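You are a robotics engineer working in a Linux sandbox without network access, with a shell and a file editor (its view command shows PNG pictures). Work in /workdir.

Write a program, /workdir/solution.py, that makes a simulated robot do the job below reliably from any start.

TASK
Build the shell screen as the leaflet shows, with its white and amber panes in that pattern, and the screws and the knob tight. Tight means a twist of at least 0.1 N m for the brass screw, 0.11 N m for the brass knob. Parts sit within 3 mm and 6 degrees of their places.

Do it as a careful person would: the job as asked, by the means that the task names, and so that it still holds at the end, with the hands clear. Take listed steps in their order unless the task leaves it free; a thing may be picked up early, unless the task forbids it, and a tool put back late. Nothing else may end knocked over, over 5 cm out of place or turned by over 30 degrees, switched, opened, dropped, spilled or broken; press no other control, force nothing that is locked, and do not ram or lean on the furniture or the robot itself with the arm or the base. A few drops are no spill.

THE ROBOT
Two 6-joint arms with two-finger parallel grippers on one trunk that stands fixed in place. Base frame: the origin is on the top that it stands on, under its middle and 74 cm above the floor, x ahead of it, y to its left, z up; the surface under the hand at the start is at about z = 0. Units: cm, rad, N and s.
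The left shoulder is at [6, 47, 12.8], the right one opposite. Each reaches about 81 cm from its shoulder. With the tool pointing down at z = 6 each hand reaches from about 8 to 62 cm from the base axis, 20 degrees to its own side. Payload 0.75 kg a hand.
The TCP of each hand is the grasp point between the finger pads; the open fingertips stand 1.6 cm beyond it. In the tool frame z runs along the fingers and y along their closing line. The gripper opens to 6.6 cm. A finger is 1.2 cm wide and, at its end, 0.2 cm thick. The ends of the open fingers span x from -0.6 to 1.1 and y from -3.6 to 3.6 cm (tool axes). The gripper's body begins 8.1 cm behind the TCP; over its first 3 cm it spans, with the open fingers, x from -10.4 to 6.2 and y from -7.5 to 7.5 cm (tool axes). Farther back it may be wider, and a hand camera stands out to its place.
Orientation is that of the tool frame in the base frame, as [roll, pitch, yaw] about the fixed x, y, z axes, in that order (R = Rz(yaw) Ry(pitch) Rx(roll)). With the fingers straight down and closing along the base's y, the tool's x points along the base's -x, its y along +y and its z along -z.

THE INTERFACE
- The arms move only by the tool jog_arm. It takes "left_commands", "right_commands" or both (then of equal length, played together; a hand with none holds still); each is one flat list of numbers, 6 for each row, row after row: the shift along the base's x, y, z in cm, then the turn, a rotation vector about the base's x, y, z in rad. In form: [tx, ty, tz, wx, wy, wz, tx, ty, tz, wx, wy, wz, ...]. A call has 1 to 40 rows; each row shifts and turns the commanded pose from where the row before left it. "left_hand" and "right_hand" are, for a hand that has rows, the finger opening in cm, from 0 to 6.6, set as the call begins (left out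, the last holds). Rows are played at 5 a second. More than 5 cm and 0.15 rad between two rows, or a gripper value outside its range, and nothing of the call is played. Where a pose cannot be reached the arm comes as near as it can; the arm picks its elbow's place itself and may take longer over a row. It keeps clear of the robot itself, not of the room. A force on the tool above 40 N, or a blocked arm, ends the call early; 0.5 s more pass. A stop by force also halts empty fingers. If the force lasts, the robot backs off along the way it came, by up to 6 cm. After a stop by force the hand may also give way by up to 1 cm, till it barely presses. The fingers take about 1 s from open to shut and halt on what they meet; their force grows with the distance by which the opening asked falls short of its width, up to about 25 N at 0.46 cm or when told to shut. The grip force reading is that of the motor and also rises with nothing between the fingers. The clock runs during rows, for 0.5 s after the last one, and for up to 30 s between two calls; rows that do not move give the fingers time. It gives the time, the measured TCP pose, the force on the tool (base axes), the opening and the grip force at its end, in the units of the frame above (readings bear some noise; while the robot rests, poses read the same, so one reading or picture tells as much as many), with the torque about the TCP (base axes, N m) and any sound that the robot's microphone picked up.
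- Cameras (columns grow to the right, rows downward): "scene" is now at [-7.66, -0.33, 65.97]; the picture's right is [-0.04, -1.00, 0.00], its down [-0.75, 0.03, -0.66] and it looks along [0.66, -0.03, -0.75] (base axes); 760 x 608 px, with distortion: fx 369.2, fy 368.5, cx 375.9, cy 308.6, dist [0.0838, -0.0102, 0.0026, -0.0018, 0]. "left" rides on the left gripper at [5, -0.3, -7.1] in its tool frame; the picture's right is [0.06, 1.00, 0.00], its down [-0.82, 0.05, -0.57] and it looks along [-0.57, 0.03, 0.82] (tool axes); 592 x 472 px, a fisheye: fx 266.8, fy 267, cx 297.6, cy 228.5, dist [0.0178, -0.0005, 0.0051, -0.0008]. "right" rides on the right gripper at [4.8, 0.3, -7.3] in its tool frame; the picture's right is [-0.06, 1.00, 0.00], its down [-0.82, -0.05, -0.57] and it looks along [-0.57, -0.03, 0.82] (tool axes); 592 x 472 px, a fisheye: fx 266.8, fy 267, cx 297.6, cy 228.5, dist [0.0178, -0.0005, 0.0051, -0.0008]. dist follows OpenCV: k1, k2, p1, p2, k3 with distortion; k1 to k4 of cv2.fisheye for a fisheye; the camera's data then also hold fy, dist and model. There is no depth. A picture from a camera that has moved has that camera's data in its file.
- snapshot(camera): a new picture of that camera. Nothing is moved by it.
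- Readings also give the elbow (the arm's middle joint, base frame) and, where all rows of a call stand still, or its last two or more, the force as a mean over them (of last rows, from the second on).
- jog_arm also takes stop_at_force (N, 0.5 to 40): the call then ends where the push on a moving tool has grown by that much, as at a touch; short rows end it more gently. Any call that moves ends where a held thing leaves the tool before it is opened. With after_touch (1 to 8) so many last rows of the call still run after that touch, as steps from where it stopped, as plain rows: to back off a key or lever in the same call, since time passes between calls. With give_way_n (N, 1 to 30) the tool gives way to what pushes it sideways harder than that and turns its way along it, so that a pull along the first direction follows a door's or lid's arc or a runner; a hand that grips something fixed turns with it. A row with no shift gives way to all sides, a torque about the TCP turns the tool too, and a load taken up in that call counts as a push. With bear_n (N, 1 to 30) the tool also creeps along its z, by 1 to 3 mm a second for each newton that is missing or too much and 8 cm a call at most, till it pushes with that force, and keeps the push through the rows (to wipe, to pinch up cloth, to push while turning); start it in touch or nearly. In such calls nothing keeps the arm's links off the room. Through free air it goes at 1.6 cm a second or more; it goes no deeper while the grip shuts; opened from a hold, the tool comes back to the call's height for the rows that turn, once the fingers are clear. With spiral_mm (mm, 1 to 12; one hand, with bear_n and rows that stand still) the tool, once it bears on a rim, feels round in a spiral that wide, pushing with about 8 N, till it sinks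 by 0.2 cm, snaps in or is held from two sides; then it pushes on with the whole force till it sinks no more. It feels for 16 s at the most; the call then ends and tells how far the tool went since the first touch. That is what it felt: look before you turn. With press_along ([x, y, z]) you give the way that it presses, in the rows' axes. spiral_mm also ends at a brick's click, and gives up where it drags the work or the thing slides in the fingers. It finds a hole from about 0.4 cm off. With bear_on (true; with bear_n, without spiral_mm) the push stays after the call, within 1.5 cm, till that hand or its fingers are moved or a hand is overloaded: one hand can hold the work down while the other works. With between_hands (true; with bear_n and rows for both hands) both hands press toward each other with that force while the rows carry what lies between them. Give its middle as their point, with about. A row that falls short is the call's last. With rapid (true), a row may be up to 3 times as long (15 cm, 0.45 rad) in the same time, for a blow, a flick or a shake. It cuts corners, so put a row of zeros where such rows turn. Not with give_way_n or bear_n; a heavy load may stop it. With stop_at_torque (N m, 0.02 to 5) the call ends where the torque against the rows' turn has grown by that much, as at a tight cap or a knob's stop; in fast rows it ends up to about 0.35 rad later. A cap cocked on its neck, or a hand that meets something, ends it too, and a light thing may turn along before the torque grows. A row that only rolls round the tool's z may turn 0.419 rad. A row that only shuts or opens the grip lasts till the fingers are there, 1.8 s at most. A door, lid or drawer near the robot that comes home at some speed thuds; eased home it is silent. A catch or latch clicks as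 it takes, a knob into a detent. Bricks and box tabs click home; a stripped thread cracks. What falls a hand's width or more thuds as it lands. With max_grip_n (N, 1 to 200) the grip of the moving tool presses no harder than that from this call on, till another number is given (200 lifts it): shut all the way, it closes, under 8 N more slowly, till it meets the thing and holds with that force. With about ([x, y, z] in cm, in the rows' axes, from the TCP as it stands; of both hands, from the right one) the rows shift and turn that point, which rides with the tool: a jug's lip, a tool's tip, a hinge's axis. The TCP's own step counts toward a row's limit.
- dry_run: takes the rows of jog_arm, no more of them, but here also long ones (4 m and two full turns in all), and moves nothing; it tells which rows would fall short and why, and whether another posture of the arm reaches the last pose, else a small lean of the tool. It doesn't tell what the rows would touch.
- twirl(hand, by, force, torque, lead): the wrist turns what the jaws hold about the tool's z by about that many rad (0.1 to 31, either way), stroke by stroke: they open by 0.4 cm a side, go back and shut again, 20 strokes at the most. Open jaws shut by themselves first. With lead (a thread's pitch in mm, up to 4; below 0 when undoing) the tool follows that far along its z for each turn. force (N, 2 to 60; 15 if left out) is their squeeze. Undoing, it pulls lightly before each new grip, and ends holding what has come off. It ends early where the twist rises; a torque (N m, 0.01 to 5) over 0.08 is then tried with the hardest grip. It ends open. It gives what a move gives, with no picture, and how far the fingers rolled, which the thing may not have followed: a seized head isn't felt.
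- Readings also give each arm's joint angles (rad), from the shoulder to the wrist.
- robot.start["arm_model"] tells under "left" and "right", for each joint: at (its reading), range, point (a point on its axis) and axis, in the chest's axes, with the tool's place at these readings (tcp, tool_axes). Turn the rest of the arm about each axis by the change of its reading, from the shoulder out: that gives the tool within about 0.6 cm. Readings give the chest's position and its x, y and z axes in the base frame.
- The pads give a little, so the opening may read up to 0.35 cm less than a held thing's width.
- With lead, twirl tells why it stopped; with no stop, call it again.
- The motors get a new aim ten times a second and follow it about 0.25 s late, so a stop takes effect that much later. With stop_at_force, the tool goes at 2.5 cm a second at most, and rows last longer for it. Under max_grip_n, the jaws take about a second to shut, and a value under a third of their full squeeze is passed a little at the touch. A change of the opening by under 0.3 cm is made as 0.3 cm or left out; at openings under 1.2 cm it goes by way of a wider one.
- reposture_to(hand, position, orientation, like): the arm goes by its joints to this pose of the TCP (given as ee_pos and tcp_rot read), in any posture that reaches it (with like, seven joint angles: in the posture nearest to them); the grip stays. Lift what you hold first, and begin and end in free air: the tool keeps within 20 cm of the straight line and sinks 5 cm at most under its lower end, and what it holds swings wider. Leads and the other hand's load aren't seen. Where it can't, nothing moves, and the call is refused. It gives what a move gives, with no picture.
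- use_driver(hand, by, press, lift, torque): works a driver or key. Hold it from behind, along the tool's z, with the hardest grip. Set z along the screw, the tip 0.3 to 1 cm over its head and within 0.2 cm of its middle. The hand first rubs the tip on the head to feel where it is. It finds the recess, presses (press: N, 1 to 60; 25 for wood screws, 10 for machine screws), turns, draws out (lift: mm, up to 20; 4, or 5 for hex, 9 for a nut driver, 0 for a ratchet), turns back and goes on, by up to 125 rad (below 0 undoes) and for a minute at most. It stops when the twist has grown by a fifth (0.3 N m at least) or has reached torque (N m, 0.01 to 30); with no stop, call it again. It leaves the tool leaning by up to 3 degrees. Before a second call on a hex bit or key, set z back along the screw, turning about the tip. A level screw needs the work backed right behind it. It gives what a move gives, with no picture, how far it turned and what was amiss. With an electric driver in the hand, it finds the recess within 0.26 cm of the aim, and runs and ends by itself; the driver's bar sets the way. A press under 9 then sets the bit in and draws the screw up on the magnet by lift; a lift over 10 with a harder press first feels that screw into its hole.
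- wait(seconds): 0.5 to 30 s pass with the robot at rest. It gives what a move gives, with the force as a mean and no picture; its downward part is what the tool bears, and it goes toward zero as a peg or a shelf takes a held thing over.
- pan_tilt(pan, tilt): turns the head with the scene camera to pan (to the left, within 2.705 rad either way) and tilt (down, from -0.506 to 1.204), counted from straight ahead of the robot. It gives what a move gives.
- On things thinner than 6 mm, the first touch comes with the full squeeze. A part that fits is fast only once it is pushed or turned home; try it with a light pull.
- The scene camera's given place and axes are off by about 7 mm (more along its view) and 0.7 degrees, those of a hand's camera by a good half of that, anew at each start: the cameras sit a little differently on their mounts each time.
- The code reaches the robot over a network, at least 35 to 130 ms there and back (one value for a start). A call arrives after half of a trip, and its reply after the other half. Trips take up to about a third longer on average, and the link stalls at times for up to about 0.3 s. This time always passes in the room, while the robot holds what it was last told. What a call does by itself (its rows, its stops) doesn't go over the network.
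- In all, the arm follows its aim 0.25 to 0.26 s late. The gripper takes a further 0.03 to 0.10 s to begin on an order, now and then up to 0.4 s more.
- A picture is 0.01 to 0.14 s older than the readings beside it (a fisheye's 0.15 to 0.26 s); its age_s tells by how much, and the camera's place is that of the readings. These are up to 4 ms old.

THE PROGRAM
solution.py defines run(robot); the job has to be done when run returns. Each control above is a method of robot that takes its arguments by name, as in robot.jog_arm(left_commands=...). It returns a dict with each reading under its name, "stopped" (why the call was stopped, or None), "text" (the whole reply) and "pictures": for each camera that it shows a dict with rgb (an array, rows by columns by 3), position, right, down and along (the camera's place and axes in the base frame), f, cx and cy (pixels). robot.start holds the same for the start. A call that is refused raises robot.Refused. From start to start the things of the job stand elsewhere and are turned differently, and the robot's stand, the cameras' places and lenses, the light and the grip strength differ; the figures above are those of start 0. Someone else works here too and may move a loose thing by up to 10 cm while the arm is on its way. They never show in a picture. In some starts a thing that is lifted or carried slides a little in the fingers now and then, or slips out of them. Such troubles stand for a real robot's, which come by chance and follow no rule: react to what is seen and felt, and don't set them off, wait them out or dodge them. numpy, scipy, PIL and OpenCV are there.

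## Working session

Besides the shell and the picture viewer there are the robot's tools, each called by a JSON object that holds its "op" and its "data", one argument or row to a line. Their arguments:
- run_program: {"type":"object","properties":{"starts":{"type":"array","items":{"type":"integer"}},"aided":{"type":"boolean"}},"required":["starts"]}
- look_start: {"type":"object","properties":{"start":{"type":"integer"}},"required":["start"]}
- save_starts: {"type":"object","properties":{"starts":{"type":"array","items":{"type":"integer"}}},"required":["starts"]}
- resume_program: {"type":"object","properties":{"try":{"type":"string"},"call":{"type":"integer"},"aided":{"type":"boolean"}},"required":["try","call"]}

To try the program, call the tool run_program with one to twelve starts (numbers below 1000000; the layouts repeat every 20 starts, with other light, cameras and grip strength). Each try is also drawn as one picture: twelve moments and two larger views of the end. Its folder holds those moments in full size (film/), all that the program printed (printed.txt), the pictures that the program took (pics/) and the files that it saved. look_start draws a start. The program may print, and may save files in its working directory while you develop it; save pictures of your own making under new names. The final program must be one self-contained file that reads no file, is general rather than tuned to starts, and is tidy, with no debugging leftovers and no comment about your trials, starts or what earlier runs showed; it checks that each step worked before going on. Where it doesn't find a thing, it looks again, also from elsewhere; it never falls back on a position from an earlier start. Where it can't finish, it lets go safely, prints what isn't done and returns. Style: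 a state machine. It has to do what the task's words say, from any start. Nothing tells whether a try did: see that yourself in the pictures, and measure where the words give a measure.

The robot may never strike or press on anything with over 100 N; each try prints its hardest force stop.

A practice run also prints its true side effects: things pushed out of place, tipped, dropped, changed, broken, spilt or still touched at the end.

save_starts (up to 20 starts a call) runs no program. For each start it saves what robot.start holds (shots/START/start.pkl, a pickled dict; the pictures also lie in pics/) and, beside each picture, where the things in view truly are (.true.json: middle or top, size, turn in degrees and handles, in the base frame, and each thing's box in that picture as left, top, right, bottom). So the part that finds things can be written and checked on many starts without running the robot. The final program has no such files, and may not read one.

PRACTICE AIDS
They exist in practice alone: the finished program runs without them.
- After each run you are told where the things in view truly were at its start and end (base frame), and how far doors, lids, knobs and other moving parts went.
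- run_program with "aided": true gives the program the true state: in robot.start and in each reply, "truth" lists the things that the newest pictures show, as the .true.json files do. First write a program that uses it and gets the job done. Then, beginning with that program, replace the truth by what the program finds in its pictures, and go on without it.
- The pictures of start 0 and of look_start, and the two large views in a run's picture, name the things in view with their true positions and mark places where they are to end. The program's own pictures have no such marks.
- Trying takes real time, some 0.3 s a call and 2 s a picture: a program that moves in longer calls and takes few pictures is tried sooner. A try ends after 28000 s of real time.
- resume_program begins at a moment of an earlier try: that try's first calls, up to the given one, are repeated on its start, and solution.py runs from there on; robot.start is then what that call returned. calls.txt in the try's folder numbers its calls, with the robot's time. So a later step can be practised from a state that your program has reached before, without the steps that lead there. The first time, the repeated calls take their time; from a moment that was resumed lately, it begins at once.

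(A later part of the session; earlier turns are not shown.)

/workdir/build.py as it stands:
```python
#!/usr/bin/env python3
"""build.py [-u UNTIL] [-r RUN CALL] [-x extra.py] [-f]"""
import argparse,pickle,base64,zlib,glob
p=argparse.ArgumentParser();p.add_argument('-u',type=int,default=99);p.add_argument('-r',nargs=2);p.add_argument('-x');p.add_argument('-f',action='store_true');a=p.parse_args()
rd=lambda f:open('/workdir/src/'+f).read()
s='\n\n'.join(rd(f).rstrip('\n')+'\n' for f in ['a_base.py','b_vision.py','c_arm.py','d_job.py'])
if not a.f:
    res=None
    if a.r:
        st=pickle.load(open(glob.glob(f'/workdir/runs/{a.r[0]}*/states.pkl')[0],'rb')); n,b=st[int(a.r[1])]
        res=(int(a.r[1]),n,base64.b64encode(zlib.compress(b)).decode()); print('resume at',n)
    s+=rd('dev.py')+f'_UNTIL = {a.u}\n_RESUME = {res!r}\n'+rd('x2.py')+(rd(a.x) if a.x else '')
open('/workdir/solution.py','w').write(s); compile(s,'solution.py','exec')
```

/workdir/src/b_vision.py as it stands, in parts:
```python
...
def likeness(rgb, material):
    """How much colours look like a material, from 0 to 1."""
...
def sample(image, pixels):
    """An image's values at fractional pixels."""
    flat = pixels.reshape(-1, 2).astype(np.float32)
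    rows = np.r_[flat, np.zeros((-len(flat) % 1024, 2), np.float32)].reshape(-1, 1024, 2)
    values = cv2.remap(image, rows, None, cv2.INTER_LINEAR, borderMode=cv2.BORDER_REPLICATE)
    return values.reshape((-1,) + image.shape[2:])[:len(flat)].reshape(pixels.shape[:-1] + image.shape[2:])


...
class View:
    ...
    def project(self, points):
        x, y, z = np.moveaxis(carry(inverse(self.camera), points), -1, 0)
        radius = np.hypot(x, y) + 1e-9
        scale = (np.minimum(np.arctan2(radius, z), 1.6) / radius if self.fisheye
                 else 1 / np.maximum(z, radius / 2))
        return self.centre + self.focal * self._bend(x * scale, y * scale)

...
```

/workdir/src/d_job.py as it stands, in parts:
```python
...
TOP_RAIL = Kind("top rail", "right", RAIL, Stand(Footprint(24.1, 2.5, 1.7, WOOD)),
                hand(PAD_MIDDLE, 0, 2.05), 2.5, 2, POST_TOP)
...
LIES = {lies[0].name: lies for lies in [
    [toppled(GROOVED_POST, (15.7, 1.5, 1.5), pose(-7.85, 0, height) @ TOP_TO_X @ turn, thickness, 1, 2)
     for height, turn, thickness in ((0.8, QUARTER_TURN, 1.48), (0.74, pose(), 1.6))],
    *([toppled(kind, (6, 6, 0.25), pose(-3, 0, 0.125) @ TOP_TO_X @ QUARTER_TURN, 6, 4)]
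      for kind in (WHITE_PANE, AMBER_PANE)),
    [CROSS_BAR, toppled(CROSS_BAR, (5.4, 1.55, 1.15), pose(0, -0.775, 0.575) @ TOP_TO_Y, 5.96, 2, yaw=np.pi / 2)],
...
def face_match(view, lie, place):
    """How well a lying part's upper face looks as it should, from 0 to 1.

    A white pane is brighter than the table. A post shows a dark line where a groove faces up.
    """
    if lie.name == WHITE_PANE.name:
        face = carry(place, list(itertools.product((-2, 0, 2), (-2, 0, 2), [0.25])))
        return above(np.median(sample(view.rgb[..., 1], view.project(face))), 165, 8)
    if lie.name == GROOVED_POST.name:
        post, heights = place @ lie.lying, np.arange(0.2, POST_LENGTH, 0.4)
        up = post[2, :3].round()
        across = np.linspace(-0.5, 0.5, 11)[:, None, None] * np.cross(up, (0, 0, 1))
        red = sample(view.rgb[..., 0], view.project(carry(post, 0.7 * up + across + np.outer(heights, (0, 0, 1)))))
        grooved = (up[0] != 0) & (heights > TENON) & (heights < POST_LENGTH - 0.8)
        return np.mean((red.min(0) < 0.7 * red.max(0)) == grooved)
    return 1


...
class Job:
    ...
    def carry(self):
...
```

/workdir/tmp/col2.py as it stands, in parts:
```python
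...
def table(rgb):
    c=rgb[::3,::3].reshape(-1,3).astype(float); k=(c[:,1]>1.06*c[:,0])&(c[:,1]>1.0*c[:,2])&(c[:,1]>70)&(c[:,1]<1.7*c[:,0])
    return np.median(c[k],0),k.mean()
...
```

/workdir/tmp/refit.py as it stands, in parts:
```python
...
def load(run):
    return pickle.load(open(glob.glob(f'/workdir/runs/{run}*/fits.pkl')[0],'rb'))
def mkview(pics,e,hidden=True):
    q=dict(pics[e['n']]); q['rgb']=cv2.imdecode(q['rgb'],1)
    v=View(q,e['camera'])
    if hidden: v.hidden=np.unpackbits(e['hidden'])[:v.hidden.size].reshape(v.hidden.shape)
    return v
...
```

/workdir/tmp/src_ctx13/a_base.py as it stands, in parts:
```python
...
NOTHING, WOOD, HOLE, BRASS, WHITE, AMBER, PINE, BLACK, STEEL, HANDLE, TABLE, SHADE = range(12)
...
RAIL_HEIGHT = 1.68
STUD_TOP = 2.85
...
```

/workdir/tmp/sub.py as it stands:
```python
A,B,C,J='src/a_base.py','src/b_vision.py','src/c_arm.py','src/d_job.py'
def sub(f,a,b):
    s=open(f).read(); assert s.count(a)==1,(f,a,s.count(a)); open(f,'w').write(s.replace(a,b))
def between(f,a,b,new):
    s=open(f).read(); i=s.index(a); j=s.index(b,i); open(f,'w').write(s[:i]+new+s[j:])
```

View /workdir/runs/046_start3/film.png

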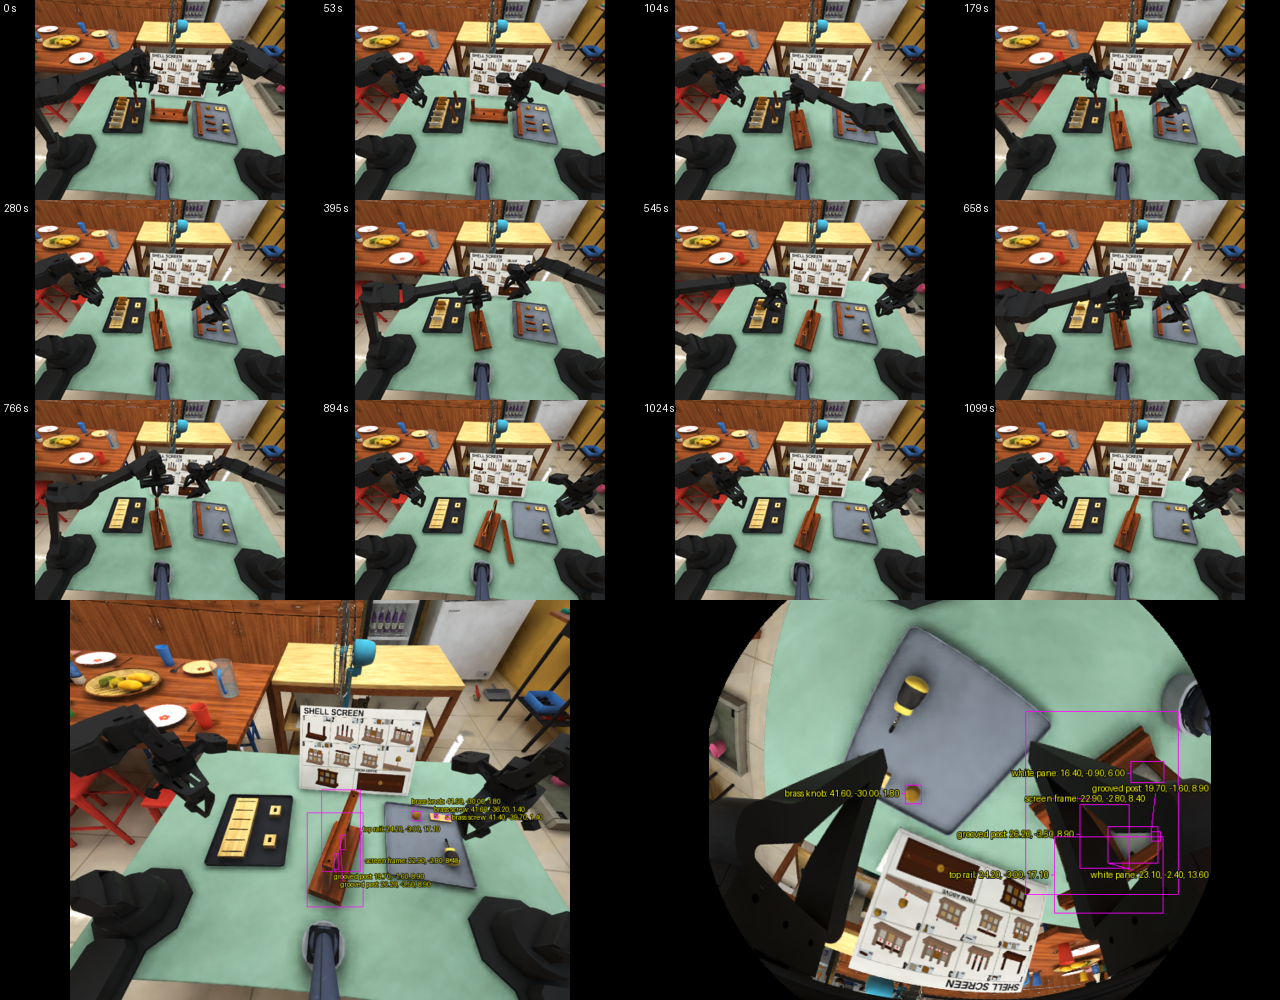

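```bash
cd /workdir && awk '/DROPPED/{p=1} p{print; c++} c>95{exit}' runs/046_start3/printed.txt | cut -c1-190
```

```text
   DROPPED top rail [([17.5, -13.1, 1.1], 6.0, 131)]
CARRY: dev drop
== #436 t=858 RECOVER step 11 top rail frame (23.65,-3.03,-0.01|-0.0,0.0,-16.0)
   #437 grip (0,) w 0.0 force 23.8
   #438 grip (6.48,) w 6.47 force 0.0
   #439 grip (1.5,) w 1.51 force 0.0
   #440 right -> (22.00,-31.00,26.00|0.0,-0.0,34.4) err [-0.22 -0.21 -0.20|-0.3 -0.1 -0.5] F [-1.0, -1.5, -4.7] w 1.51 
== #441 t=870 PARK step 11 top rail frame (23.98,-3.09,0.00|-0.0,-0.0,-16.4)
   #442 left -> (13.99,-0.16,20.00|-0.0,-0.0,-16.4) err [0.01 -0.08 -0.04|0.2 0.2 -0.3] F [0.6, -5.7, 1.4] w 4.98 
   #443 fit 33 score 0.83 at (23.76,-3.09,-0.07|-0.0,0.1,-16.3) moved [-0.21 -0.07 -0.07|-0.0 0.1 0.1] sd [0.02 0.01 0.02|0.0 0.1 0.1]
   #444 left -> (13.91,-0.17,14.48|-0.0,-0.0,-16.3) err [0.05 -0.11 -0.13|0.0 0.1 0.1] F [0.8, -1.9, -2.0] w 4.98 
   #445 grip (0,) w 1.57 force 32.9
   #446 left -> (12.80,0.00,14.50|-0.0,-0.0,-15.9) err [0.66 -0.06 -0.19|0.1 -0.5 0.4] F [4.8, -9.1, 0.5] w 1.57 T
   #447 left -> (12.34,0.04,14.50|0.0,-0.0,-15.9) err [0.58 0.13 -0.20|0.3 -0.2 0.4] F [4.6, -3.2, 0.5] w 1.57 T
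   #448 grip (5,) w 4.98 force 0.0
   #449 left -> (12.97,0.26,20.00|0.0,-0.0,-15.4) err [-0.13 0.07 0.18|-0.1 0.2 -0.1] F [-0.9, 2.7, -3.2] w 4.98 
   #450 fit 33 score 0.82 at (22.90,-2.50,-0.03|0.2,-0.0,-15.4) moved [-0.09 -0.02 -0.03|0.2 -0.0 0.1] sd [0.02 0.01 0.02|0.0 0.1 0.1]
   #451 left -> (22.00,31.00,26.00|0.0,-0.0,-34.4) err [0.05 0.03 0.14|0.1 -0.4 -0.1] F [1.6, -0.6, 2.7] w 4.98 
== #451 t=894 SEARCH step 11 top rail frame (22.87,-2.56,-0.01|0.0,-0.0,-15.4)
   #452 best_lie [False, True] 0.83 (17.83,-13.40,0.36|-4.0,-2.6,-174.3)
   #452 best_lie [True, False] 0.38 (5.40,-15.12,0.03|-2.8,6.1,4.9)
   #452 best_lie [False, True] 0.44 (30.43,-12.09,0.25|-1.5,-2.4,-173.9)
   #453 right -> (16.83,-16.23,23.00|0.0,-0.0,70.6) err [0.02 -0.01 -0.03|-0.2 -0.4 0.0] F [1.3, -0.6, -1.2] w 6.61 
   #454 fit 4 score 0.71 at (18.04,-13.80,1.78|2.5,-2.0,-173.2) moved [-0.10 0.32 1.45|6.6 0.5 1.1] sd [0.07 0.04 0.16|1.3 1.2 0.3]
   #454 fit 4 score 0.51 at (17.91,-14.00,0.17|-4.3,-2.9,-173.3) moved [-0.03 0.61 -0.15|-0.3 -0.4 0.9] sd [0.15 0.07 0.58|1.1 4.0 0.6]
   #454 fit 4 score 0.62 at (17.92,-14.00,0.29|4.5,3.7,6.9) moved [0.04 -0.61 -0.03|0.4 1.2 1.1] sd [0.13 0.05 0.52|1.1 3.4 0.4]
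   #454 best_lie [True, False] 0.71 (18.04,-13.80,1.78|2.5,-2.0,-173.2)
   #454 clear_lean [0.00 0.00 0.00|0.0 0.0 0.0]
   #454 clear_lean [0.00 0.00 0.00|0.0 0.0 0.0]
   #455 right -> (18.45,-13.66,9.81|-2.5,2.0,6.8) err [-0.05 0.15 0.05|0.3 0.1 0.0] F [1.1, 2.6, 0.4] w 5.49 
   #456 fit 4 score 0.81 at (17.68,-13.50,2.11|3.0,-0.3,-173.5) moved [0.33 -0.33 0.33|0.4 1.7 -0.4] sd [0.10 0.06 0.05|2.0 0.5 0.1]
   #456 fit 4 score 0.56 at (17.94,-13.78,2.32|2.6,-1.8,-173.7) moved [0.11 -0.01 0.54|0.1 0.2 -0.5] sd [0.11 0.06 0.12|1.4 1.0 0.1]
   #456 fit 4 score 0.57 at (17.93,-13.79,2.28|-2.8,1.9,6.3) moved [-0.13 0.00 0.50|-0.2 -0.1 -0.5] sd [0.12 0.06 0.11|1.4 0.9 0.1]
   #456 best_lie [True, False] 0.81 (17.68,-13.50,2.11|3.0,-0.3,-173.5)
   #456 clear_lean [0.00 0.00 0.00|0.0 0.0 0.0]
   #456 clear_lean [0.00 0.00 0.00|0.0 0.0 0.0]
   #457 right -> (18.02,-13.35,10.15|-3.0,0.3,6.5) err [-0.06 0.15 0.05|0.3 0.0 -0.0] F [-0.1, 1.4, -0.5] w 5.49 
== #457 t=909 GRASP step 11 top rail frame (22.87,-2.56,-0.01|0.0,-0.0,-15.4)
   #458 right -> (18.02,-13.35,7.15|-3.0,0.3,6.5) err [0.07 0.23 0.10|0.3 0.0 -0.2] F [0.5, 1.4, 1.1] w 3.5 
   #459 fit 4 score 0.79 at (17.61,-13.40,1.65|2.9,-0.2,-173.5) moved [0.05 -0.13 -0.46|-0.1 0.1 -0.0] sd [0.07 0.01 0.03|0.4 0.3 0.1]
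   #460 right -> (17.96,-13.36,4.50|0.0,-0.0,6.5) err [0.11 0.12 0.05|0.1 0.1 -0.0] F [1.4, 3.2, -0.5] w 3.5 
   #461 right -> (17.96,-13.36,3.70|0.0,-0.0,6.5) err [0.08 0.04 0.04|0.1 -0.2 0.0] F [1.2, 2.9, 0.0] w 3.5 
   #462 grip (0, 200) w 0.28 force 33.0
GRASP: the fingers missed the top rail
== #462 t=917 RECOVER step 11 top rail frame (22.87,-2.56,-0.01|0.0,-0.0,-15.4)
   #463 grip (6.48,) w 6.47 force 0.0
   #464 grip (1.78,) w 1.79 force 0.1
   #465 right -> (22.00,-31.00,26.00|0.0,-0.0,34.4) err [-0.13 -0.15 0.00|-0.3 -0.4 -0.3] F [1.5, 2.3, 0.4] w 1.79 
== #466 t=926 PARK step 11 top rail frame (22.88,-2.69,0.00|0.0,-0.0,-15.5)
== #466 t=926 FIND step 11 top rail frame (22.88,-2.69,0.00|0.0,-0.0,-15.5)
== #466 t=926 SEARCH step 11 top rail frame (22.88,-2.69,0.00|0.0,-0.0,-15.5)
   #467 best_lie [False, True] 0.83 (18.10,-14.54,0.22|-2.1,-2.6,-174.9)
   #467 best_lie [False, True] 0.40 (6.33,-15.76,0.28|-1.4,2.2,-173.4)
   #467 best_lie [False, True] 0.45 (30.96,-13.25,0.24|-1.1,-1.0,-174.4)
   #468 right -> (17.05,-17.35,23.00|-0.0,-0.0,69.6) err [-0.15 -0.12 -0.11|-0.2 -0.3 0.2] F [-0.9, -0.4, -1.2] w 6.61 
   #469 fit 4 score 0.80 at (17.07,-13.62,-1.00|-4.2,-0.9,-173.7) moved [0.88 -0.96 -1.30|-2.1 1.6 1.3] sd [0.08 0.03 0.16|1.2 1.7 0.3]
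   #469 fit 4 score 0.61 at (17.71,-14.21,0.24|-1.8,0.1,-173.9) moved [0.35 -0.36 -0.01|0.3 2.6 1.1] sd [0.14 0.06 0.32|0.5 2.9 0.5]
   #469 fit 4 score 0.66 at (17.70,-14.20,0.15|1.8,0.7,6.3) moved [-0.36 0.38 -0.10|-0.3 -1.8 1.2] sd [0.13 0.06 0.34|0.5 2.9 0.5]
   #469 best_lie [True, False] 0.80 (17.07,-13.62,-1.00|-4.2,-0.9,-173.7)
   #469 clear_lean [0.00 0.00 0.00|0.0 0.0 0.0]
   #469 clear_lean [0.00 0.00 0.00|0.0 0.0 0.0]
   #470 right -> (17.46,-13.73,7.04|4.2,0.9,6.3) err [-0.02 0.02 0.06|0.5 -0.0 0.2] F [-0.3, 0.4, 0.7] w 5.49 
   #471 fit 4 score 0.89 at (16.93,-14.25,1.34|-3.2,-0.9,-173.8) moved [0.24 0.44 2.38|1.0 -0.0 -0.1] sd [0.08 0.05 0.05|1.8 0.3 0.1]
   #471 fit 4 score 0.54 at (17.00,-13.64,-0.79|-4.0,-1.9,-173.7) moved [0.07 -0.00 0.21|0.2 -1.1 -0.0] sd [0.11 0.06 0.16|1.3 0.9 0.1]
   #471 fit 4 score 0.51 at (17.08,-13.62,-0.89|4.2,1.8,6.3) moved [0.01 0.01 0.11|-0.0 0.9 -0.0] sd [0.13 0.06 0.17|1.4 0.9 0.1]
   #471 best_lie [True, False] 0.89 (16.93,-14.25,1.34|-3.2,-0.9,-173.8)
   #471 clear_lean [0.00 0.00 0.00|0.0 0.0 0.0]
   #471 clear_lean [0.00 0.00 0.00|0.0 0.0 0.0]
   #472 right -> (17.32,-14.32,9.38|3.2,0.9,6.2) err [-0.04 -0.01 -0.13|0.1 0.2 -0.1] F [0.3, 1.4, -0.4] w 5.49 
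== #472 t=942 GRASP step 11 top rail frame (22.88,-2.69,0.00|0.0,-0.0,-15.5)
   #473 right -> (17.32,-14.32,6.38|3.2,0.9,6.2) err [0.08 0.10 0.03|0.2 -0.0 -0.1] F [1.6, 2.4, 0.3] w 4.51 
   #474 fit 4 score 0.87 at (16.86,-14.23,1.37|-3.2,-0.7,-173.7) moved [0.07 -0.03 0.02|0.0 0.2 0.0] sd [0.06 0.01 0.03|0.4 0.2 0.0]
   #475 right -> (17.20,-14.19,4.22|0.0,-0.0,6.3) err [0.05 -0.08 0.04|-0.1 0.0 -0.1] F [-2.2, -5.2, -3.6] w 4.51 
   #476 right -> (17.20,-14.19,3.42|0.0,-0.0,6.3) err [0.06 0.11 0.03|-0.1 0.1 0.0] F [-0.5, 2.2, -0.6] w 4.51 
   #477 right -> (17.20,-14.19,3.42|0.0,-0.0,6.3) err [0.09 0.13 0.03|-0.1 -0.1 0.0] F [-0.2, 0.5, -1.5] w 4.51 
   #478 right -> (17.20,-14.19,3.42|0.0,-0.0,6.3) err [-0.02 -0.03 -0.11|0.1 0.1 -0.1] F [-0.5, -0.3, -1.7] w 4.51 
   #479 grip (0, 200) w 2.44 force 33.3
   #480 right -> (17.20,-14.21,7.32|0.1,0.1,6.2) err [-0.09 -0.17 -0.26|-0.3 0.2 -0.2] F [-0.8, 0.0, -3.2] w 2.44 
   #481 fit RAIL score 0.84 at (16.59,-14.47,5.08|-0.4,0.7,6.0) moved [-0.21 0.00 -0.07|-0.2 0.4 -0.1] sd [0.06 0.02 0.02|0.8 0.2 0.0]
   #481 find_held held (-0.54,0.00,-2.01|-0.2,0.3,-0.1) 
== #481 t=956 PARK step 11 top rail frame (22.88,-2.69,0.00|0.0,-0.0,-15.5)
== #481 t=956 CARRY step 11 top rail frame (22.88,-2.69,0.00|0.0,-0.0,-15.5)
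   #482 left -> (27.15,12.73,22.80|0.0,-37.2,-105.5) err [-0.04 0.12 -0.23|0.2 -0.5 0.3] F [-1.9, 1.8, -3.4] w 6.47 
   #483 right -> (23.39,-2.84,20.41|0.2,-0.4,-15.4) err [-0.08 -0.12 0.85|1.0 -0.3 -0.1] F [1.6, 3.2, 3.4] w 2.44 
   #484 fit 33 score 0.92 at (22.83,-2.84,-0.02|-0.1,0.0,-15.3) moved [-0.01 -0.16 -0.02|-0.1 0.0 0.1] sd [0.11 0.02 0.05|0.1 0.1 0.1]
   #485 fit 33 score 0.86 at (23.08,-2.75,0.15|-0.1,-0.2,-15.3) moved [0.20 0.07 0.15|-0.1 -0.2 0.0] sd [0.02 0.02 0.02|0.1 0.1 0.1]
   #484 fit RAIL score 0.81 at (22.69,-2.71,19.34|1.2,-0.2,-15.6) moved [-0.12 -0.00 0.02|-0.2 -0.1 -0.0] sd [0.05 0.02 0.02|0.8 0.2 0.0]
   #485 fit RAIL score 0.73 at (22.68,-2.71,19.30|1.0,-0.3,-15.6) moved [-0.01 -0.00 -0.03|-0.2 -0.1 -0.0] sd [0.06 0.03 0.02|0.6 0.1 0.2]
   #485 find_held held (-0.67,-0.00,-2.02|-0.6,0.1,-0.1) 
   #485 sight_both foot -0.20 -0.11 2.49 rot [ 0.98 -0.25 -0.2 ] held [ 0.67 -0.    2.02] 
== #485 t=964 INSERT step 11 top rail frame (22.90,-2.66,0.02|-0.0,-0.0,-15.4)
   #486 right -> (23.53,-2.85,19.34|0.6,-0.1,-15.3) err [0.02 0.10 0.51|0.9 -0.2 -0.0] F [5.2, 12.8, 14.1] w 2.44 
   #495 fit 33 score 0.90 at (22.90,-2.67,0.02|-0.0,-0.0,-15.4) moved [0.00 -0.00 -0.00|-0.0 -0.0 0.0] sd [0.13 0.02 0.05|0.1 0.2 0.1]
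   #496 fit 33 score 0.80 at (22.89,-2.62,0.03|-0.0,-0.0,-15.4) moved [-0.02 0.04 0.02|-0.0 0.0 -0.1] sd [0.01 0.02 0.02|0.1 0.1 0.1]
   #495 fit RAIL score 0.82 at (22.81,-2.76,17.82|0.1,-1.3,-15.6) moved [-0.00 -0.00 0.05|-0.1 -1.4 -0.1] sd [0.05 0.02 0.02|0.8 0.2 0.0]
   #496 fit RAIL score 0.82 at (22.80,-2.76,17.75|0.1,-1.5,-15.6) moved [-0.01 0.00 -0.06|0.0 -0.1 -0.1] sd [0.06 0.03 0.02|0.6 0.1 0.2]
```

```bash
cd /workdir && grep -nE "^==|DROPPED|^[A-Z_]+:|heard|STOP" runs/046_start0/printed.txt | cut -c1-150
```

```text
1:== #0 t=0 CALIBRATE step 0 post frame (0.00,0.00,0.00|0.0,0.0,0.0)
29:== #28 t=62 PARK step 0 post frame (34.62,2.90,0.00|-0.0,-0.0,-3.8)
52:== #50 t=116 FIND step 0 post frame (22.93,2.96,-0.01|-0.0,0.0,16.5)
70:== #53 t=123 GRASP step 0 post frame (22.93,2.96,-0.01|-0.0,0.0,16.5)
98:   DROPPED post [([25.0, 14.5, 0.8], -36.0, 90), ([38.0, 19.8, 8.3], -100.0, 0)]
99:CARRY: dev drop
100:== #65 t=150 RECOVER step 0 post frame (22.93,2.96,-0.01|-0.0,0.0,16.5)
105:== #70 t=163 PARK step 0 post frame (22.96,2.94,0.00|-0.0,-0.0,16.5)
106:== #70 t=163 SEARCH step 0 post frame (22.96,2.94,0.00|-0.0,-0.0,16.5)
140:== #88 t=210 GRASP step 0 post frame (23.10,-2.94,0.01|0.0,0.0,-15.0)
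153:== #99 t=228 PARK step 0 post frame (23.10,-2.94,0.01|0.0,0.0,-15.0)
154:== #99 t=228 HAND_OVER step 0 post frame (23.10,-2.94,0.01|0.0,0.0,-15.0)
172:== #114 t=268 PARK step 0 post frame (23.10,-2.94,0.01|0.0,0.0,-15.0)
173:== #114 t=268 CARRY step 0 post frame (23.10,-2.94,0.01|0.0,0.0,-15.0)
183:== #119 t=282 INSERT step 0 post frame (23.08,-2.96,0.02|0.0,-0.0,-14.9)
202:== #134 t=305 CHECK step 0 post frame (23.05,-2.97,0.02|0.0,-0.0,-14.9)
208:== #138 t=319 PARK step 1 post frame (23.13,-3.04,0.02|0.0,-0.0,-14.7)
220:== #149 t=347 FIND step 1 post frame (23.00,2.93,-0.00|0.0,-0.0,16.4)
238:== #152 t=354 GRASP step 1 post frame (23.00,2.93,-0.00|0.0,-0.0,16.4)
262:== #159 t=367 CARRY step 1 post frame (23.00,2.93,-0.00|0.0,-0.0,16.4)
272:== #164 t=380 INSERT step 1 post frame (22.97,2.83,0.00|-0.0,-0.0,16.3)
291:== #175 t=397 CHECK step 1 post frame (22.95,2.82,0.00|-0.0,-0.0,16.3)
296:== #178 t=404 PARK step 2 white pane frame (22.93,2.86,0.00|-0.0,-0.0,16.2)
297:== #178 t=404 FIND step 2 white pane frame (22.93,2.86,0.00|-0.0,-0.0,16.2)
301:== #181 t=410 GRASP step 2 white pane frame (22.93,2.86,0.00|-0.0,-0.0,16.2)
312:   #190 jog_arm   heard: thud
315:   DROPPED white pane [([12.4, 17.5, 0.1], -27.0, 90), ([28.2, 32.8, 3.4], -100.0, 0), ([32.1, 32.1, 3.4], -100.0, 0)]
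316:CARRY: dev drop
317:== #192 t=434 RECOVER step 2 white pane frame (22.93,2.86,0.00|-0.0,-0.0,16.2)
323:== #198 t=450 PARK step 2 white pane frame (22.89,2.88,0.00|-0.0,-0.0,16.3)
324:== #198 t=450 SEARCH step 2 white pane frame (22.89,2.88,0.00|-0.0,-0.0,16.3)
352:== #216 t=498 GRASP step 2 white pane frame (23.21,-3.19,0.01|0.0,-0.0,-15.4)
366:== #228 t=517 PARK step 2 white pane frame (23.21,-3.19,0.01|0.0,-0.0,-15.4)
367:== #228 t=517 HAND_OVER step 2 white pane frame (23.21,-3.19,0.01|0.0,-0.0,-15.4)
384:== #242 t=552 PARK step 2 white pane frame (23.21,-3.19,0.01|0.0,-0.0,-15.4)
385:== #242 t=552 CARRY step 2 white pane frame (23.21,-3.19,0.01|0.0,-0.0,-15.4)
394:== #246 t=560 INSERT step 2 white pane frame (23.30,-3.22,0.01|0.0,-0.0,-15.5)
413:== #263 t=589 CHECK step 2 white pane frame (23.31,-3.23,0.01|0.0,-0.0,-15.6)
419:== #267 t=602 PARK step 3 amber pane frame (23.24,-3.26,0.01|0.0,-0.0,-15.7)
431:== #278 t=630 FIND step 3 amber pane frame (23.10,2.66,0.00|-0.0,0.0,16.3)
435:== #281 t=637 GRASP step 3 amber pane frame (23.10,2.66,0.00|-0.0,0.0,16.3)
445:== #288 t=648 CARRY step 3 amber pane frame (23.10,2.66,0.00|-0.0,0.0,16.3)
454:== #292 t=661 INSERT step 3 amber pane frame (23.20,2.69,0.00|-0.0,-0.0,16.2)
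473:== #304 t=682 CHECK step 3 amber pane frame (23.20,2.71,0.00|-0.0,-0.0,16.3)
478:== #307 t=688 PARK step 4 white pane frame (23.23,2.66,0.00|-0.0,-0.0,16.2)
479:== #307 t=688 FIND step 4 white pane frame (23.23,2.66,0.00|-0.0,-0.0,16.2)
483:== #310 t=695 GRASP step 4 white pane frame (23.23,2.66,0.00|-0.0,-0.0,16.2)
494:== #318 t=708 CARRY step 4 white pane frame (23.23,2.66,0.00|-0.0,-0.0,16.2)
503:== #322 t=719 INSERT step 4 white pane frame (23.17,2.69,0.00|-0.0,-0.0,16.2)
522:== #336 t=743 CHECK step 4 white pane frame (23.15,2.71,0.00|-0.0,-0.0,16.3)
528:== #340 t=755 PARK step 5 cross bar frame (23.19,2.67,0.00|-0.0,-0.0,16.2)
541:== #352 t=786 FIND step 5 cross bar frame (23.46,-3.15,0.00|0.0,-0.0,-13.7)
544:== #355 t=791 GRASP step 5 cross bar frame (23.46,-3.15,0.00|0.0,-0.0,-13.7)
556:   DROPPED cross bar [([35.1, -28.7, 1.2], -94.0, 0), ([11.7, -13.9, 0.6], 173.0, 90), ([25.6, -27.4, 1.2], -96.0, 0)]
557:CARRY: dev drop
558:== #366 t=815 RECOVER step 5 cross bar frame (23.46,-3.15,0.00|0.0,-0.0,-13.7)
563:== #371 t=827 PARK step 5 cross bar frame (23.50,-3.16,0.00|-0.0,-0.0,-13.5)
564:== #371 t=827 SEARCH step 5 cross bar frame (23.50,-3.16,0.00|-0.0,-0.0,-13.5)
584:== #377 t=842 GRASP step 5 cross bar frame (23.50,-3.16,0.00|-0.0,-0.0,-13.5)
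587:GRASP: the cross bar is gone
588:== #379 t=843 RECOVER step 5 cross bar frame (23.50,-3.16,0.00|-0.0,-0.0,-13.5)
592:== #383 t=853 PARK step 5 cross bar frame (23.50,-3.16,0.00|-0.0,-0.0,-13.5)
593:== #383 t=853 FIND step 5 cross bar frame (23.50,-3.16,0.00|-0.0,-0.0,-13.5)
594:== #383 t=853 SEARCH step 5 cross bar frame (23.50,-3.16,0.00|-0.0,-0.0,-13.5)
614:== #389 t=868 GRASP step 5 cross bar frame (23.50,-3.16,0.00|-0.0,-0.0,-13.5)
623:== #396 t=879 PARK step 5 cross bar frame (23.50,-3.16,0.00|-0.0,-0.0,-13.5)
624:== #396 t=879 CARRY step 5 cross bar frame (23.50,-3.16,0.00|-0.0,-0.0,-13.5)
633:== #400 t=892 INSERT step 5 cross bar frame (23.51,-3.15,-0.01|-0.0,-0.0,-13.8)
652:== #411 t=910 CHECK step 5 cross bar frame (23.51,-3.15,-0.01|-0.0,-0.0,-13.8)
```

```bash
cd /workdir && python3 tmp/fv.py 046_start3 454 456 471 474 481 484
```

```text
(no output)
```

View /workdir/tmp/a.png

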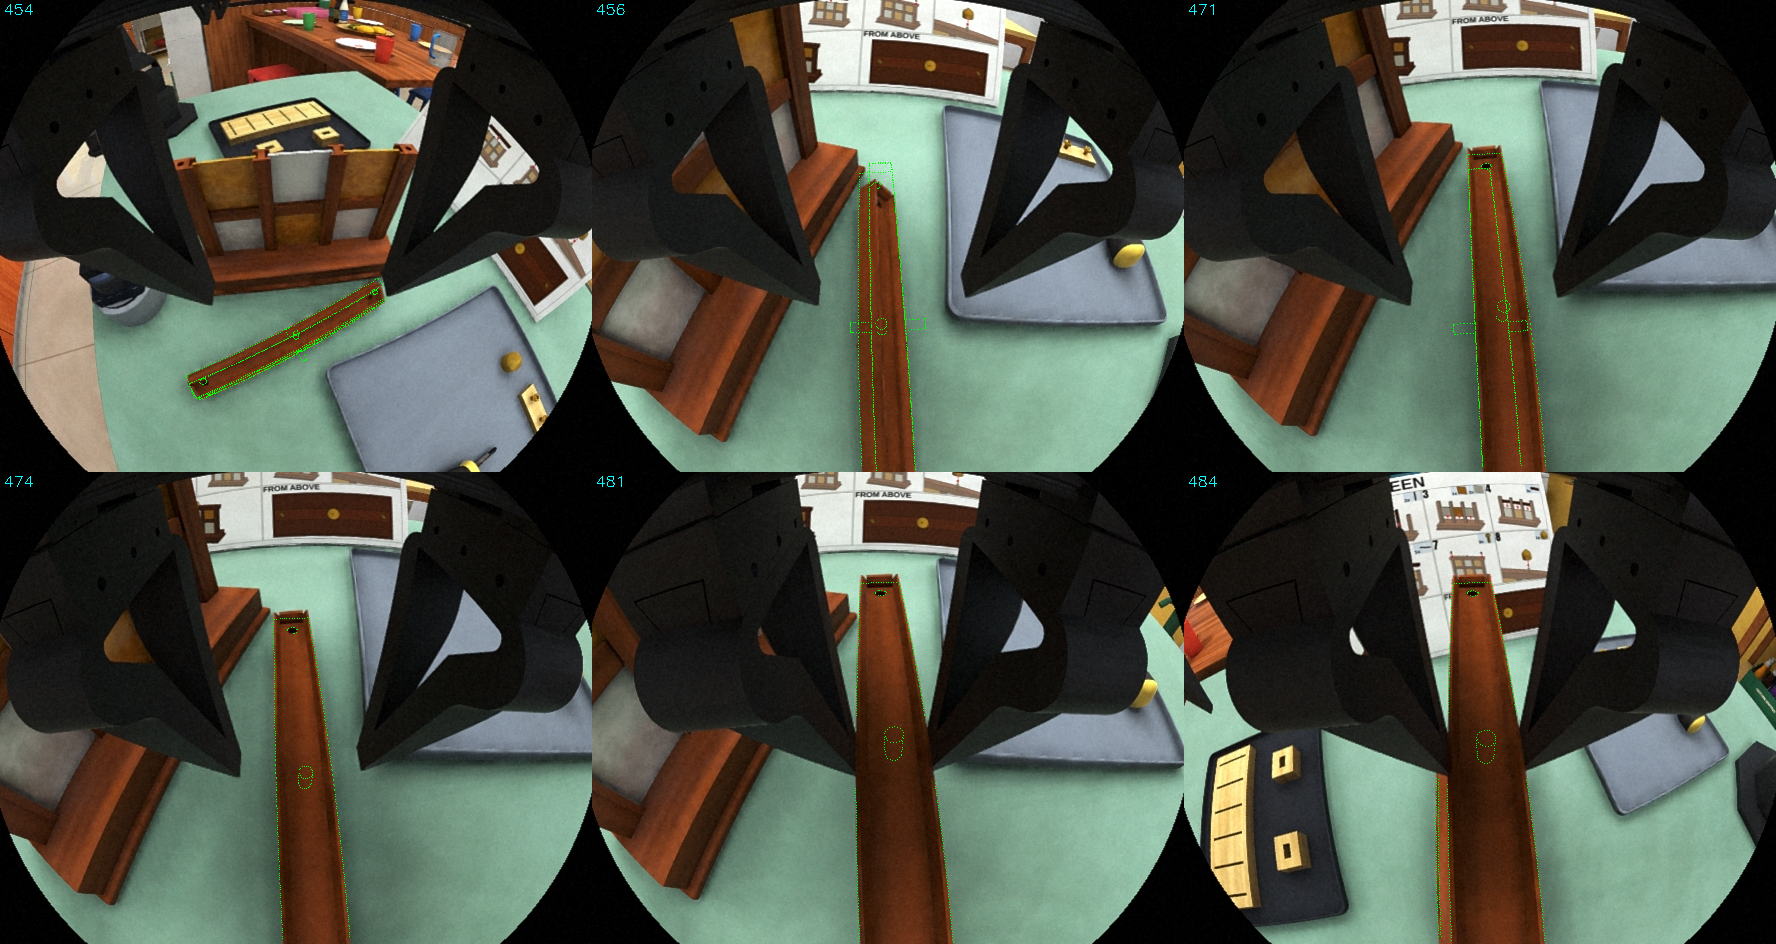

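```bash
cd /workdir && sed -n 564,587p runs/046_start0/printed.txt | cut -c1-190; python3 tmp/fv.py 046_start0 374 376 379
```

```text
== #371 t=827 SEARCH step 5 cross bar frame (23.50,-3.16,0.00|-0.0,-0.0,-13.5)
   #372 best_lie [False, True] 0.81 (11.71,-13.83,0.24|0.1,-0.1,-6.8)
   #372 best_lie [True, False] 0.91 (25.80,-27.50,0.22|0.1,0.3,84.6)
   #372 best_lie [True, False] 0.91 (35.41,-28.73,0.18|0.0,0.1,86.8)
   #372 best_lie [False, True] 0.52 (25.19,-21.10,0.22|0.0,-0.9,-7.7)
   #372 best_lie [False, True] 0.65 (44.09,-23.51,0.37|0.0,-1.4,-4.9)
   #372 best_lie [True, False] 0.64 (41.77,32.35,0.16|0.1,-0.4,76.4)
   #373 right -> (32.86,-30.32,23.00|0.0,-0.0,31.8) err [-0.15 0.03 -0.05|0.0 -0.0 -0.2] F [-0.3, 0.8, -1.7] w 6.59 
   #374 fit 3 score 0.93 at (35.19,-28.68,0.36|-0.0,0.2,86.1) moved [0.04 0.22 0.19|-0.0 0.1 -0.7] sd [0.10 0.10 0.43|1.0 3.6 1.0]
   #374 fit 3 score 0.46 at (35.60,-28.67,-0.71|-0.1,0.6,86.7) moved [0.07 -0.18 -0.89|-0.1 0.5 -0.1] sd [0.16 0.14 0.62|1.3 4.2 1.5]
   #374 best_lie [True, False] 0.93 (35.19,-28.68,0.36|-0.0,0.2,86.1)
   #374 clear_lean [0.00 0.00 0.00|0.0 0.0 0.0]
   #374 clear_lean [0.00 0.00 0.00|0.0 0.0 0.0]
   #375 right -> (35.22,-28.32,8.46|-0.0,0.2,86.1) err [0.10 0.06 0.11|-0.1 -0.2 -0.1] F [-1.9, -0.7, -2.5] w 4.2 
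   #376 fit 3 score 0.89 at (35.25,-28.75,0.59|-0.0,1.0,85.9) moved [-0.07 -0.06 0.22|-0.0 0.8 -0.2] sd [0.06 0.03 0.11|1.1 2.0 0.3]
   #376 fit 3 score 0.44 at (35.12,-28.65,0.37|-0.1,0.8,85.9) moved [0.02 0.08 0.01|-0.1 0.5 -0.2] sd [0.10 0.03 0.25|1.3 2.8 0.5]
   #376 best_lie [True, False] 0.89 (35.25,-28.75,0.59|-0.0,1.0,85.9)
   #376 clear_lean [0.00 0.00 0.00|0.0 0.0 0.0]
   #376 clear_lean [0.00 0.00 0.00|0.0 0.0 0.0]
   #377 right -> (35.28,-28.37,8.68|-0.0,1.0,85.9) err [0.09 0.27 -0.05|-0.1 -0.1 0.0] F [3.0, 2.4, 0.1] w 4.2 
== #377 t=842 GRASP step 5 cross bar frame (23.50,-3.16,0.00|-0.0,-0.0,-13.5)
   #378 right -> (35.28,-28.37,5.68|-0.0,1.0,85.9) err [0.05 0.09 0.06|-0.1 -0.2 0.1] F [2.1, 1.7, -1.1] w 2.21 
   #379 fit 3 score 0.03 at (35.28,-28.75,0.59|-0.0,1.0,85.6) moved [0.00 -0.03 0.00|0.0 -0.0 -0.3] sd [0.10 0.06 0.08|0.4 0.4 2.0]
GRASP: the cross bar is gone
```

View /workdir/tmp/a.png

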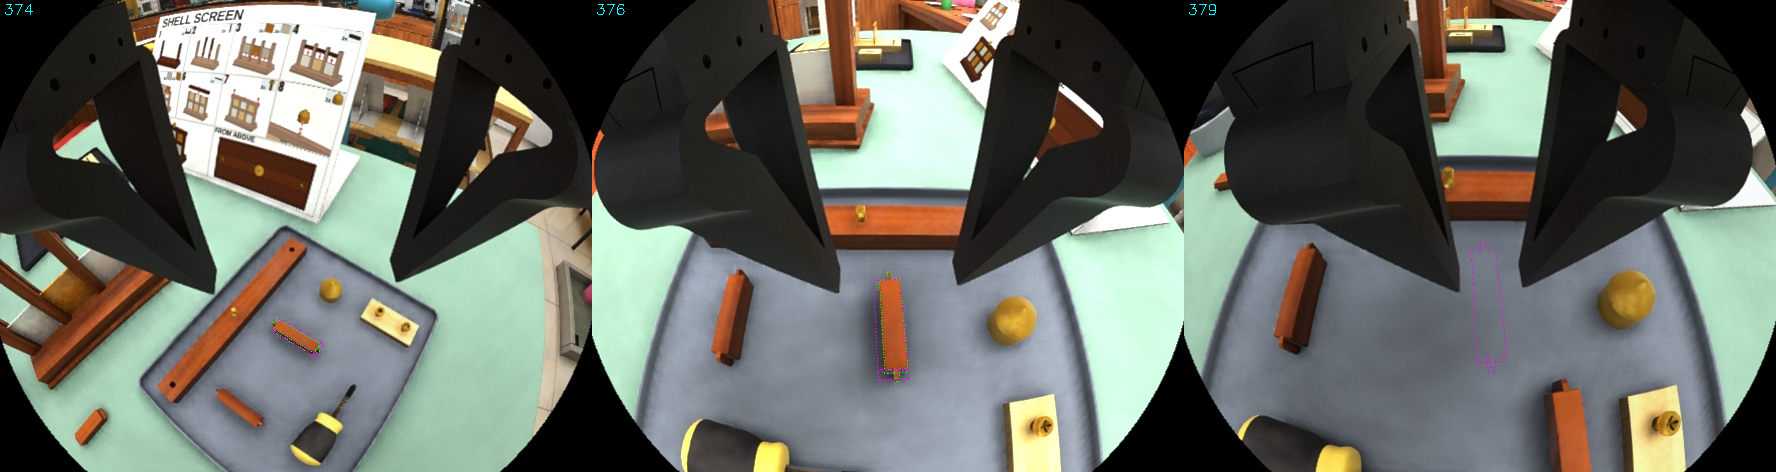

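```bash
cd /workdir && cat > tmp/e1.py <<'EOF'
exec(open('/workdir/tmp/sub.py').read())
sub(J,'''    A white pane is brighter than the table. A post shows a dark line where a groove faces up.
    """
''','''    A white pane is brighter than the table. A post shows a dark line where a groove faces up.
    The rail's stud shows from near.
    """
    if lie.name == TOP_RAIL.name and view.fisheye:
        stud = list(itertools.product(np.linspace(-1, 1, 11), (-0.3, 0, 0.3), (RAIL_HEIGHT + 0.5, STUD_TOP - 0.2)))
        return likeness(sample(view.rgb, view.project(carry(place @ lie.lying, stud))), BRASS).max()
''')
EOF
python3 tmp/e1.py
cat > tmp/pf.py <<'EOF'
exec(open('/workdir/tmp/refit.py').read())
for run in ['046_start3','043_start3','040_start31','040_start24','040_start26']:
    pics,log=load(run)
    for e in log:
        pcs=e['shape'][0]
        if len(pcs)==4 and pcs[1][1]==BRASS and e['score']>0.45 and e['pose'][2,3]<3:
            v=mkview(pics,e)
            lie=LIES['top rail'][int(np.ptp(pcs[0][0][:,2])>2)]
            print(run,e['n'],'fish' if v.fisheye else 'head',lie.toppled,'%.2f'%e['score'],e['pose'][:3,3].round(1),'match %.2f'%face_match(v,lie,e['pose']))
EOF
python3 tmp/pf.py; grep -n "^== .*step 11" runs/046_start3/printed.txt | head -5
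```

```text
046_start3 417 head False 0.95 [ 33.3 -22.5   0.4] match 1.00
046_start3 423 fish False 0.90 [ 34.6 -25.3   0.4] match 0.92
046_start3 423 fish False 0.52 [ 54.6 -14.4   0.4] match 0.19
046_start3 425 fish False 0.99 [ 34.6 -25.2   0.4] match 0.97
046_start3 427 fish False 0.97 [ 34.6 -25.1   0.4] match 0.97
046_start3 452 head False 0.74 [ 18.  -13.7   0. ] match 1.00
046_start3 452 head True 0.75 [ 17.8 -13.4   0.4] match 1.00
046_start3 452 head True 0.83 [ 17.8 -13.4   0.4] match 1.00
046_start3 454 fish False 0.71 [ 18.  -13.8   1.8] match 0.06
046_start3 454 fish True 0.51 [ 17.9 -14.    0.2] match 0.01
046_start3 454 fish True 0.62 [ 17.9 -14.    0.3] match 0.08
046_start3 456 fish False 0.81 [ 17.7 -13.5   2.1] match 0.07
046_start3 456 fish True 0.56 [ 17.9 -13.8   2.3] match 0.01
046_start3 456 fish True 0.57 [ 17.9 -13.8   2.3] match 0.07
046_start3 459 fish False 0.79 [ 17.6 -13.4   1.6] match 0.10
046_start3 467 head False 0.81 [ 18.  -14.5   0.2] match 1.00
046_start3 467 head True 0.73 [ 18.1 -14.5   0.2] match 1.00
046_start3 467 head True 0.83 [ 18.1 -14.5   0.2] match 1.00
046_start3 467 head True 0.45 [ 31.  -13.3   0.2] match 1.00
046_start3 469 fish False 0.80 [ 17.1 -13.6  -1. ] match 0.05
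046_start3 469 fish True 0.61 [ 17.7 -14.2   0.2] match 0.02
046_start3 469 fish True 0.66 [ 17.7 -14.2   0.1] match 0.10
046_start3 471 fish False 0.89 [ 16.9 -14.2   1.3] match 0.05
046_start3 471 fish True 0.54 [ 17.  -13.6  -0.8] match 0.07
046_start3 471 fish True 0.51 [ 17.1 -13.6  -0.9] match 0.02
046_start3 474 fish False 0.87 [ 16.9 -14.2   1.4] match 0.05
043_start3 257 head False 0.95 [ 33.2 -22.5   0.4] match 1.00
043_start3 259 fish False 1.00 [ 33.2 -22.5   0.4] match 0.97
043_start3 261 fish False 0.98 [ 33.2 -22.5   0.4] match 0.98
043_start3 276 head False 0.95 [ 17.8 -16.    0.2] match 1.00
043_start3 276 head True 0.78 [ 17.9 -16.1   0.2] match 1.00
043_start3 276 head True 0.86 [ 17.9 -16.1   0.2] match 1.00
043_start3 276 head True 0.46 [ 30.3 -14.8   0.2] match 1.00
043_start3 278 fish False 0.93 [ 18.  -15.8   0.1] match 0.95
043_start3 278 fish True 0.87 [ 18.9 -16.5   2.2] match 0.07
043_start3 278 fish True 0.81 [ 18.9 -16.5   2.2] match 0.24
043_start3 280 fish False 0.94 [ 17.9 -16.    0.1] match 0.97
043_start3 280 fish True 0.53 [ 17.9 -16.2   0.4] match 0.10
043_start3 280 fish True 0.59 [ 17.7 -16.2   0.4] match 0.01
043_start3 283 fish False 0.94 [ 17.8 -16.    0.2] match 0.97
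040_start31 446 head False 0.95 [ 33.2 -26.6   0.4] match 1.00
040_start31 448 fish False 0.99 [ 33.1 -26.4   0.6] match 0.96
040_start31 450 fish False 0.98 [ 33.2 -26.4   0.6] match 0.98
040_start31 464 head False 0.97 [ 33.1 -26.7   0.4] match 1.00
040_start31 466 fish False 0.98 [ 33.  -26.6   0.6] match 0.96
040_start31 468 fish False 0.99 [ 33.  -26.6   0.6] match 0.96
040_start24 460 head False 0.96 [ 32.6 -26.2   0.4] match 1.00
040_start24 462 fish False 0.99 [ 32.6 -26.2   0.5] match 0.97
040_start24 464 fish False 0.98 [ 32.7 -26.2   0.6] match 0.97
040_start26 425 head False 0.97 [ 32.9 -23.5   0.4] match 1.00
040_start26 427 fish False 0.98 [ 32.9 -23.3   0.6] match 0.97
040_start26 429 fish False 0.97 [ 32.9 -23.2   0.5] match 0.99
675:== #406 t=789 PARK step 11 top rail frame (23.37,3.09,-0.01|-0.0,-0.0,15.9)
686:== #416 t=815 FIND step 11 top rail frame (23.65,-3.03,-0.01|-0.0,0.0,-16.0)
698:== #425 t=836 GRASP step 11 top rail frame (23.65,-3.03,-0.01|-0.0,0.0,-16.0)
712:== #436 t=858 RECOVER step 11 top rail frame (23.65,-3.03,-0.01|-0.0,0.0,-16.0)
717:== #441 t=870 PARK step 11 top rail frame (23.98,-3.09,0.00|-0.0,-0.0,-16.4)
```

```bash
cd /workdir && cat tmp/x9b.py | sed '/^_FAKE\[/d;/^_PLANS\[/d' > src/x9.py
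cat >> src/x9.py <<'EOF'
_P = [(11, 17, -17, 3.6, 1.15, 0.1), (12, 14, -18, 8, 0.3), (14, 16, -20, 5, 0.2)]
def _plan(job): return _P
EOF
./build.py -r 046_start3 425 -x x9.py
```

```text
resume at grasp
```

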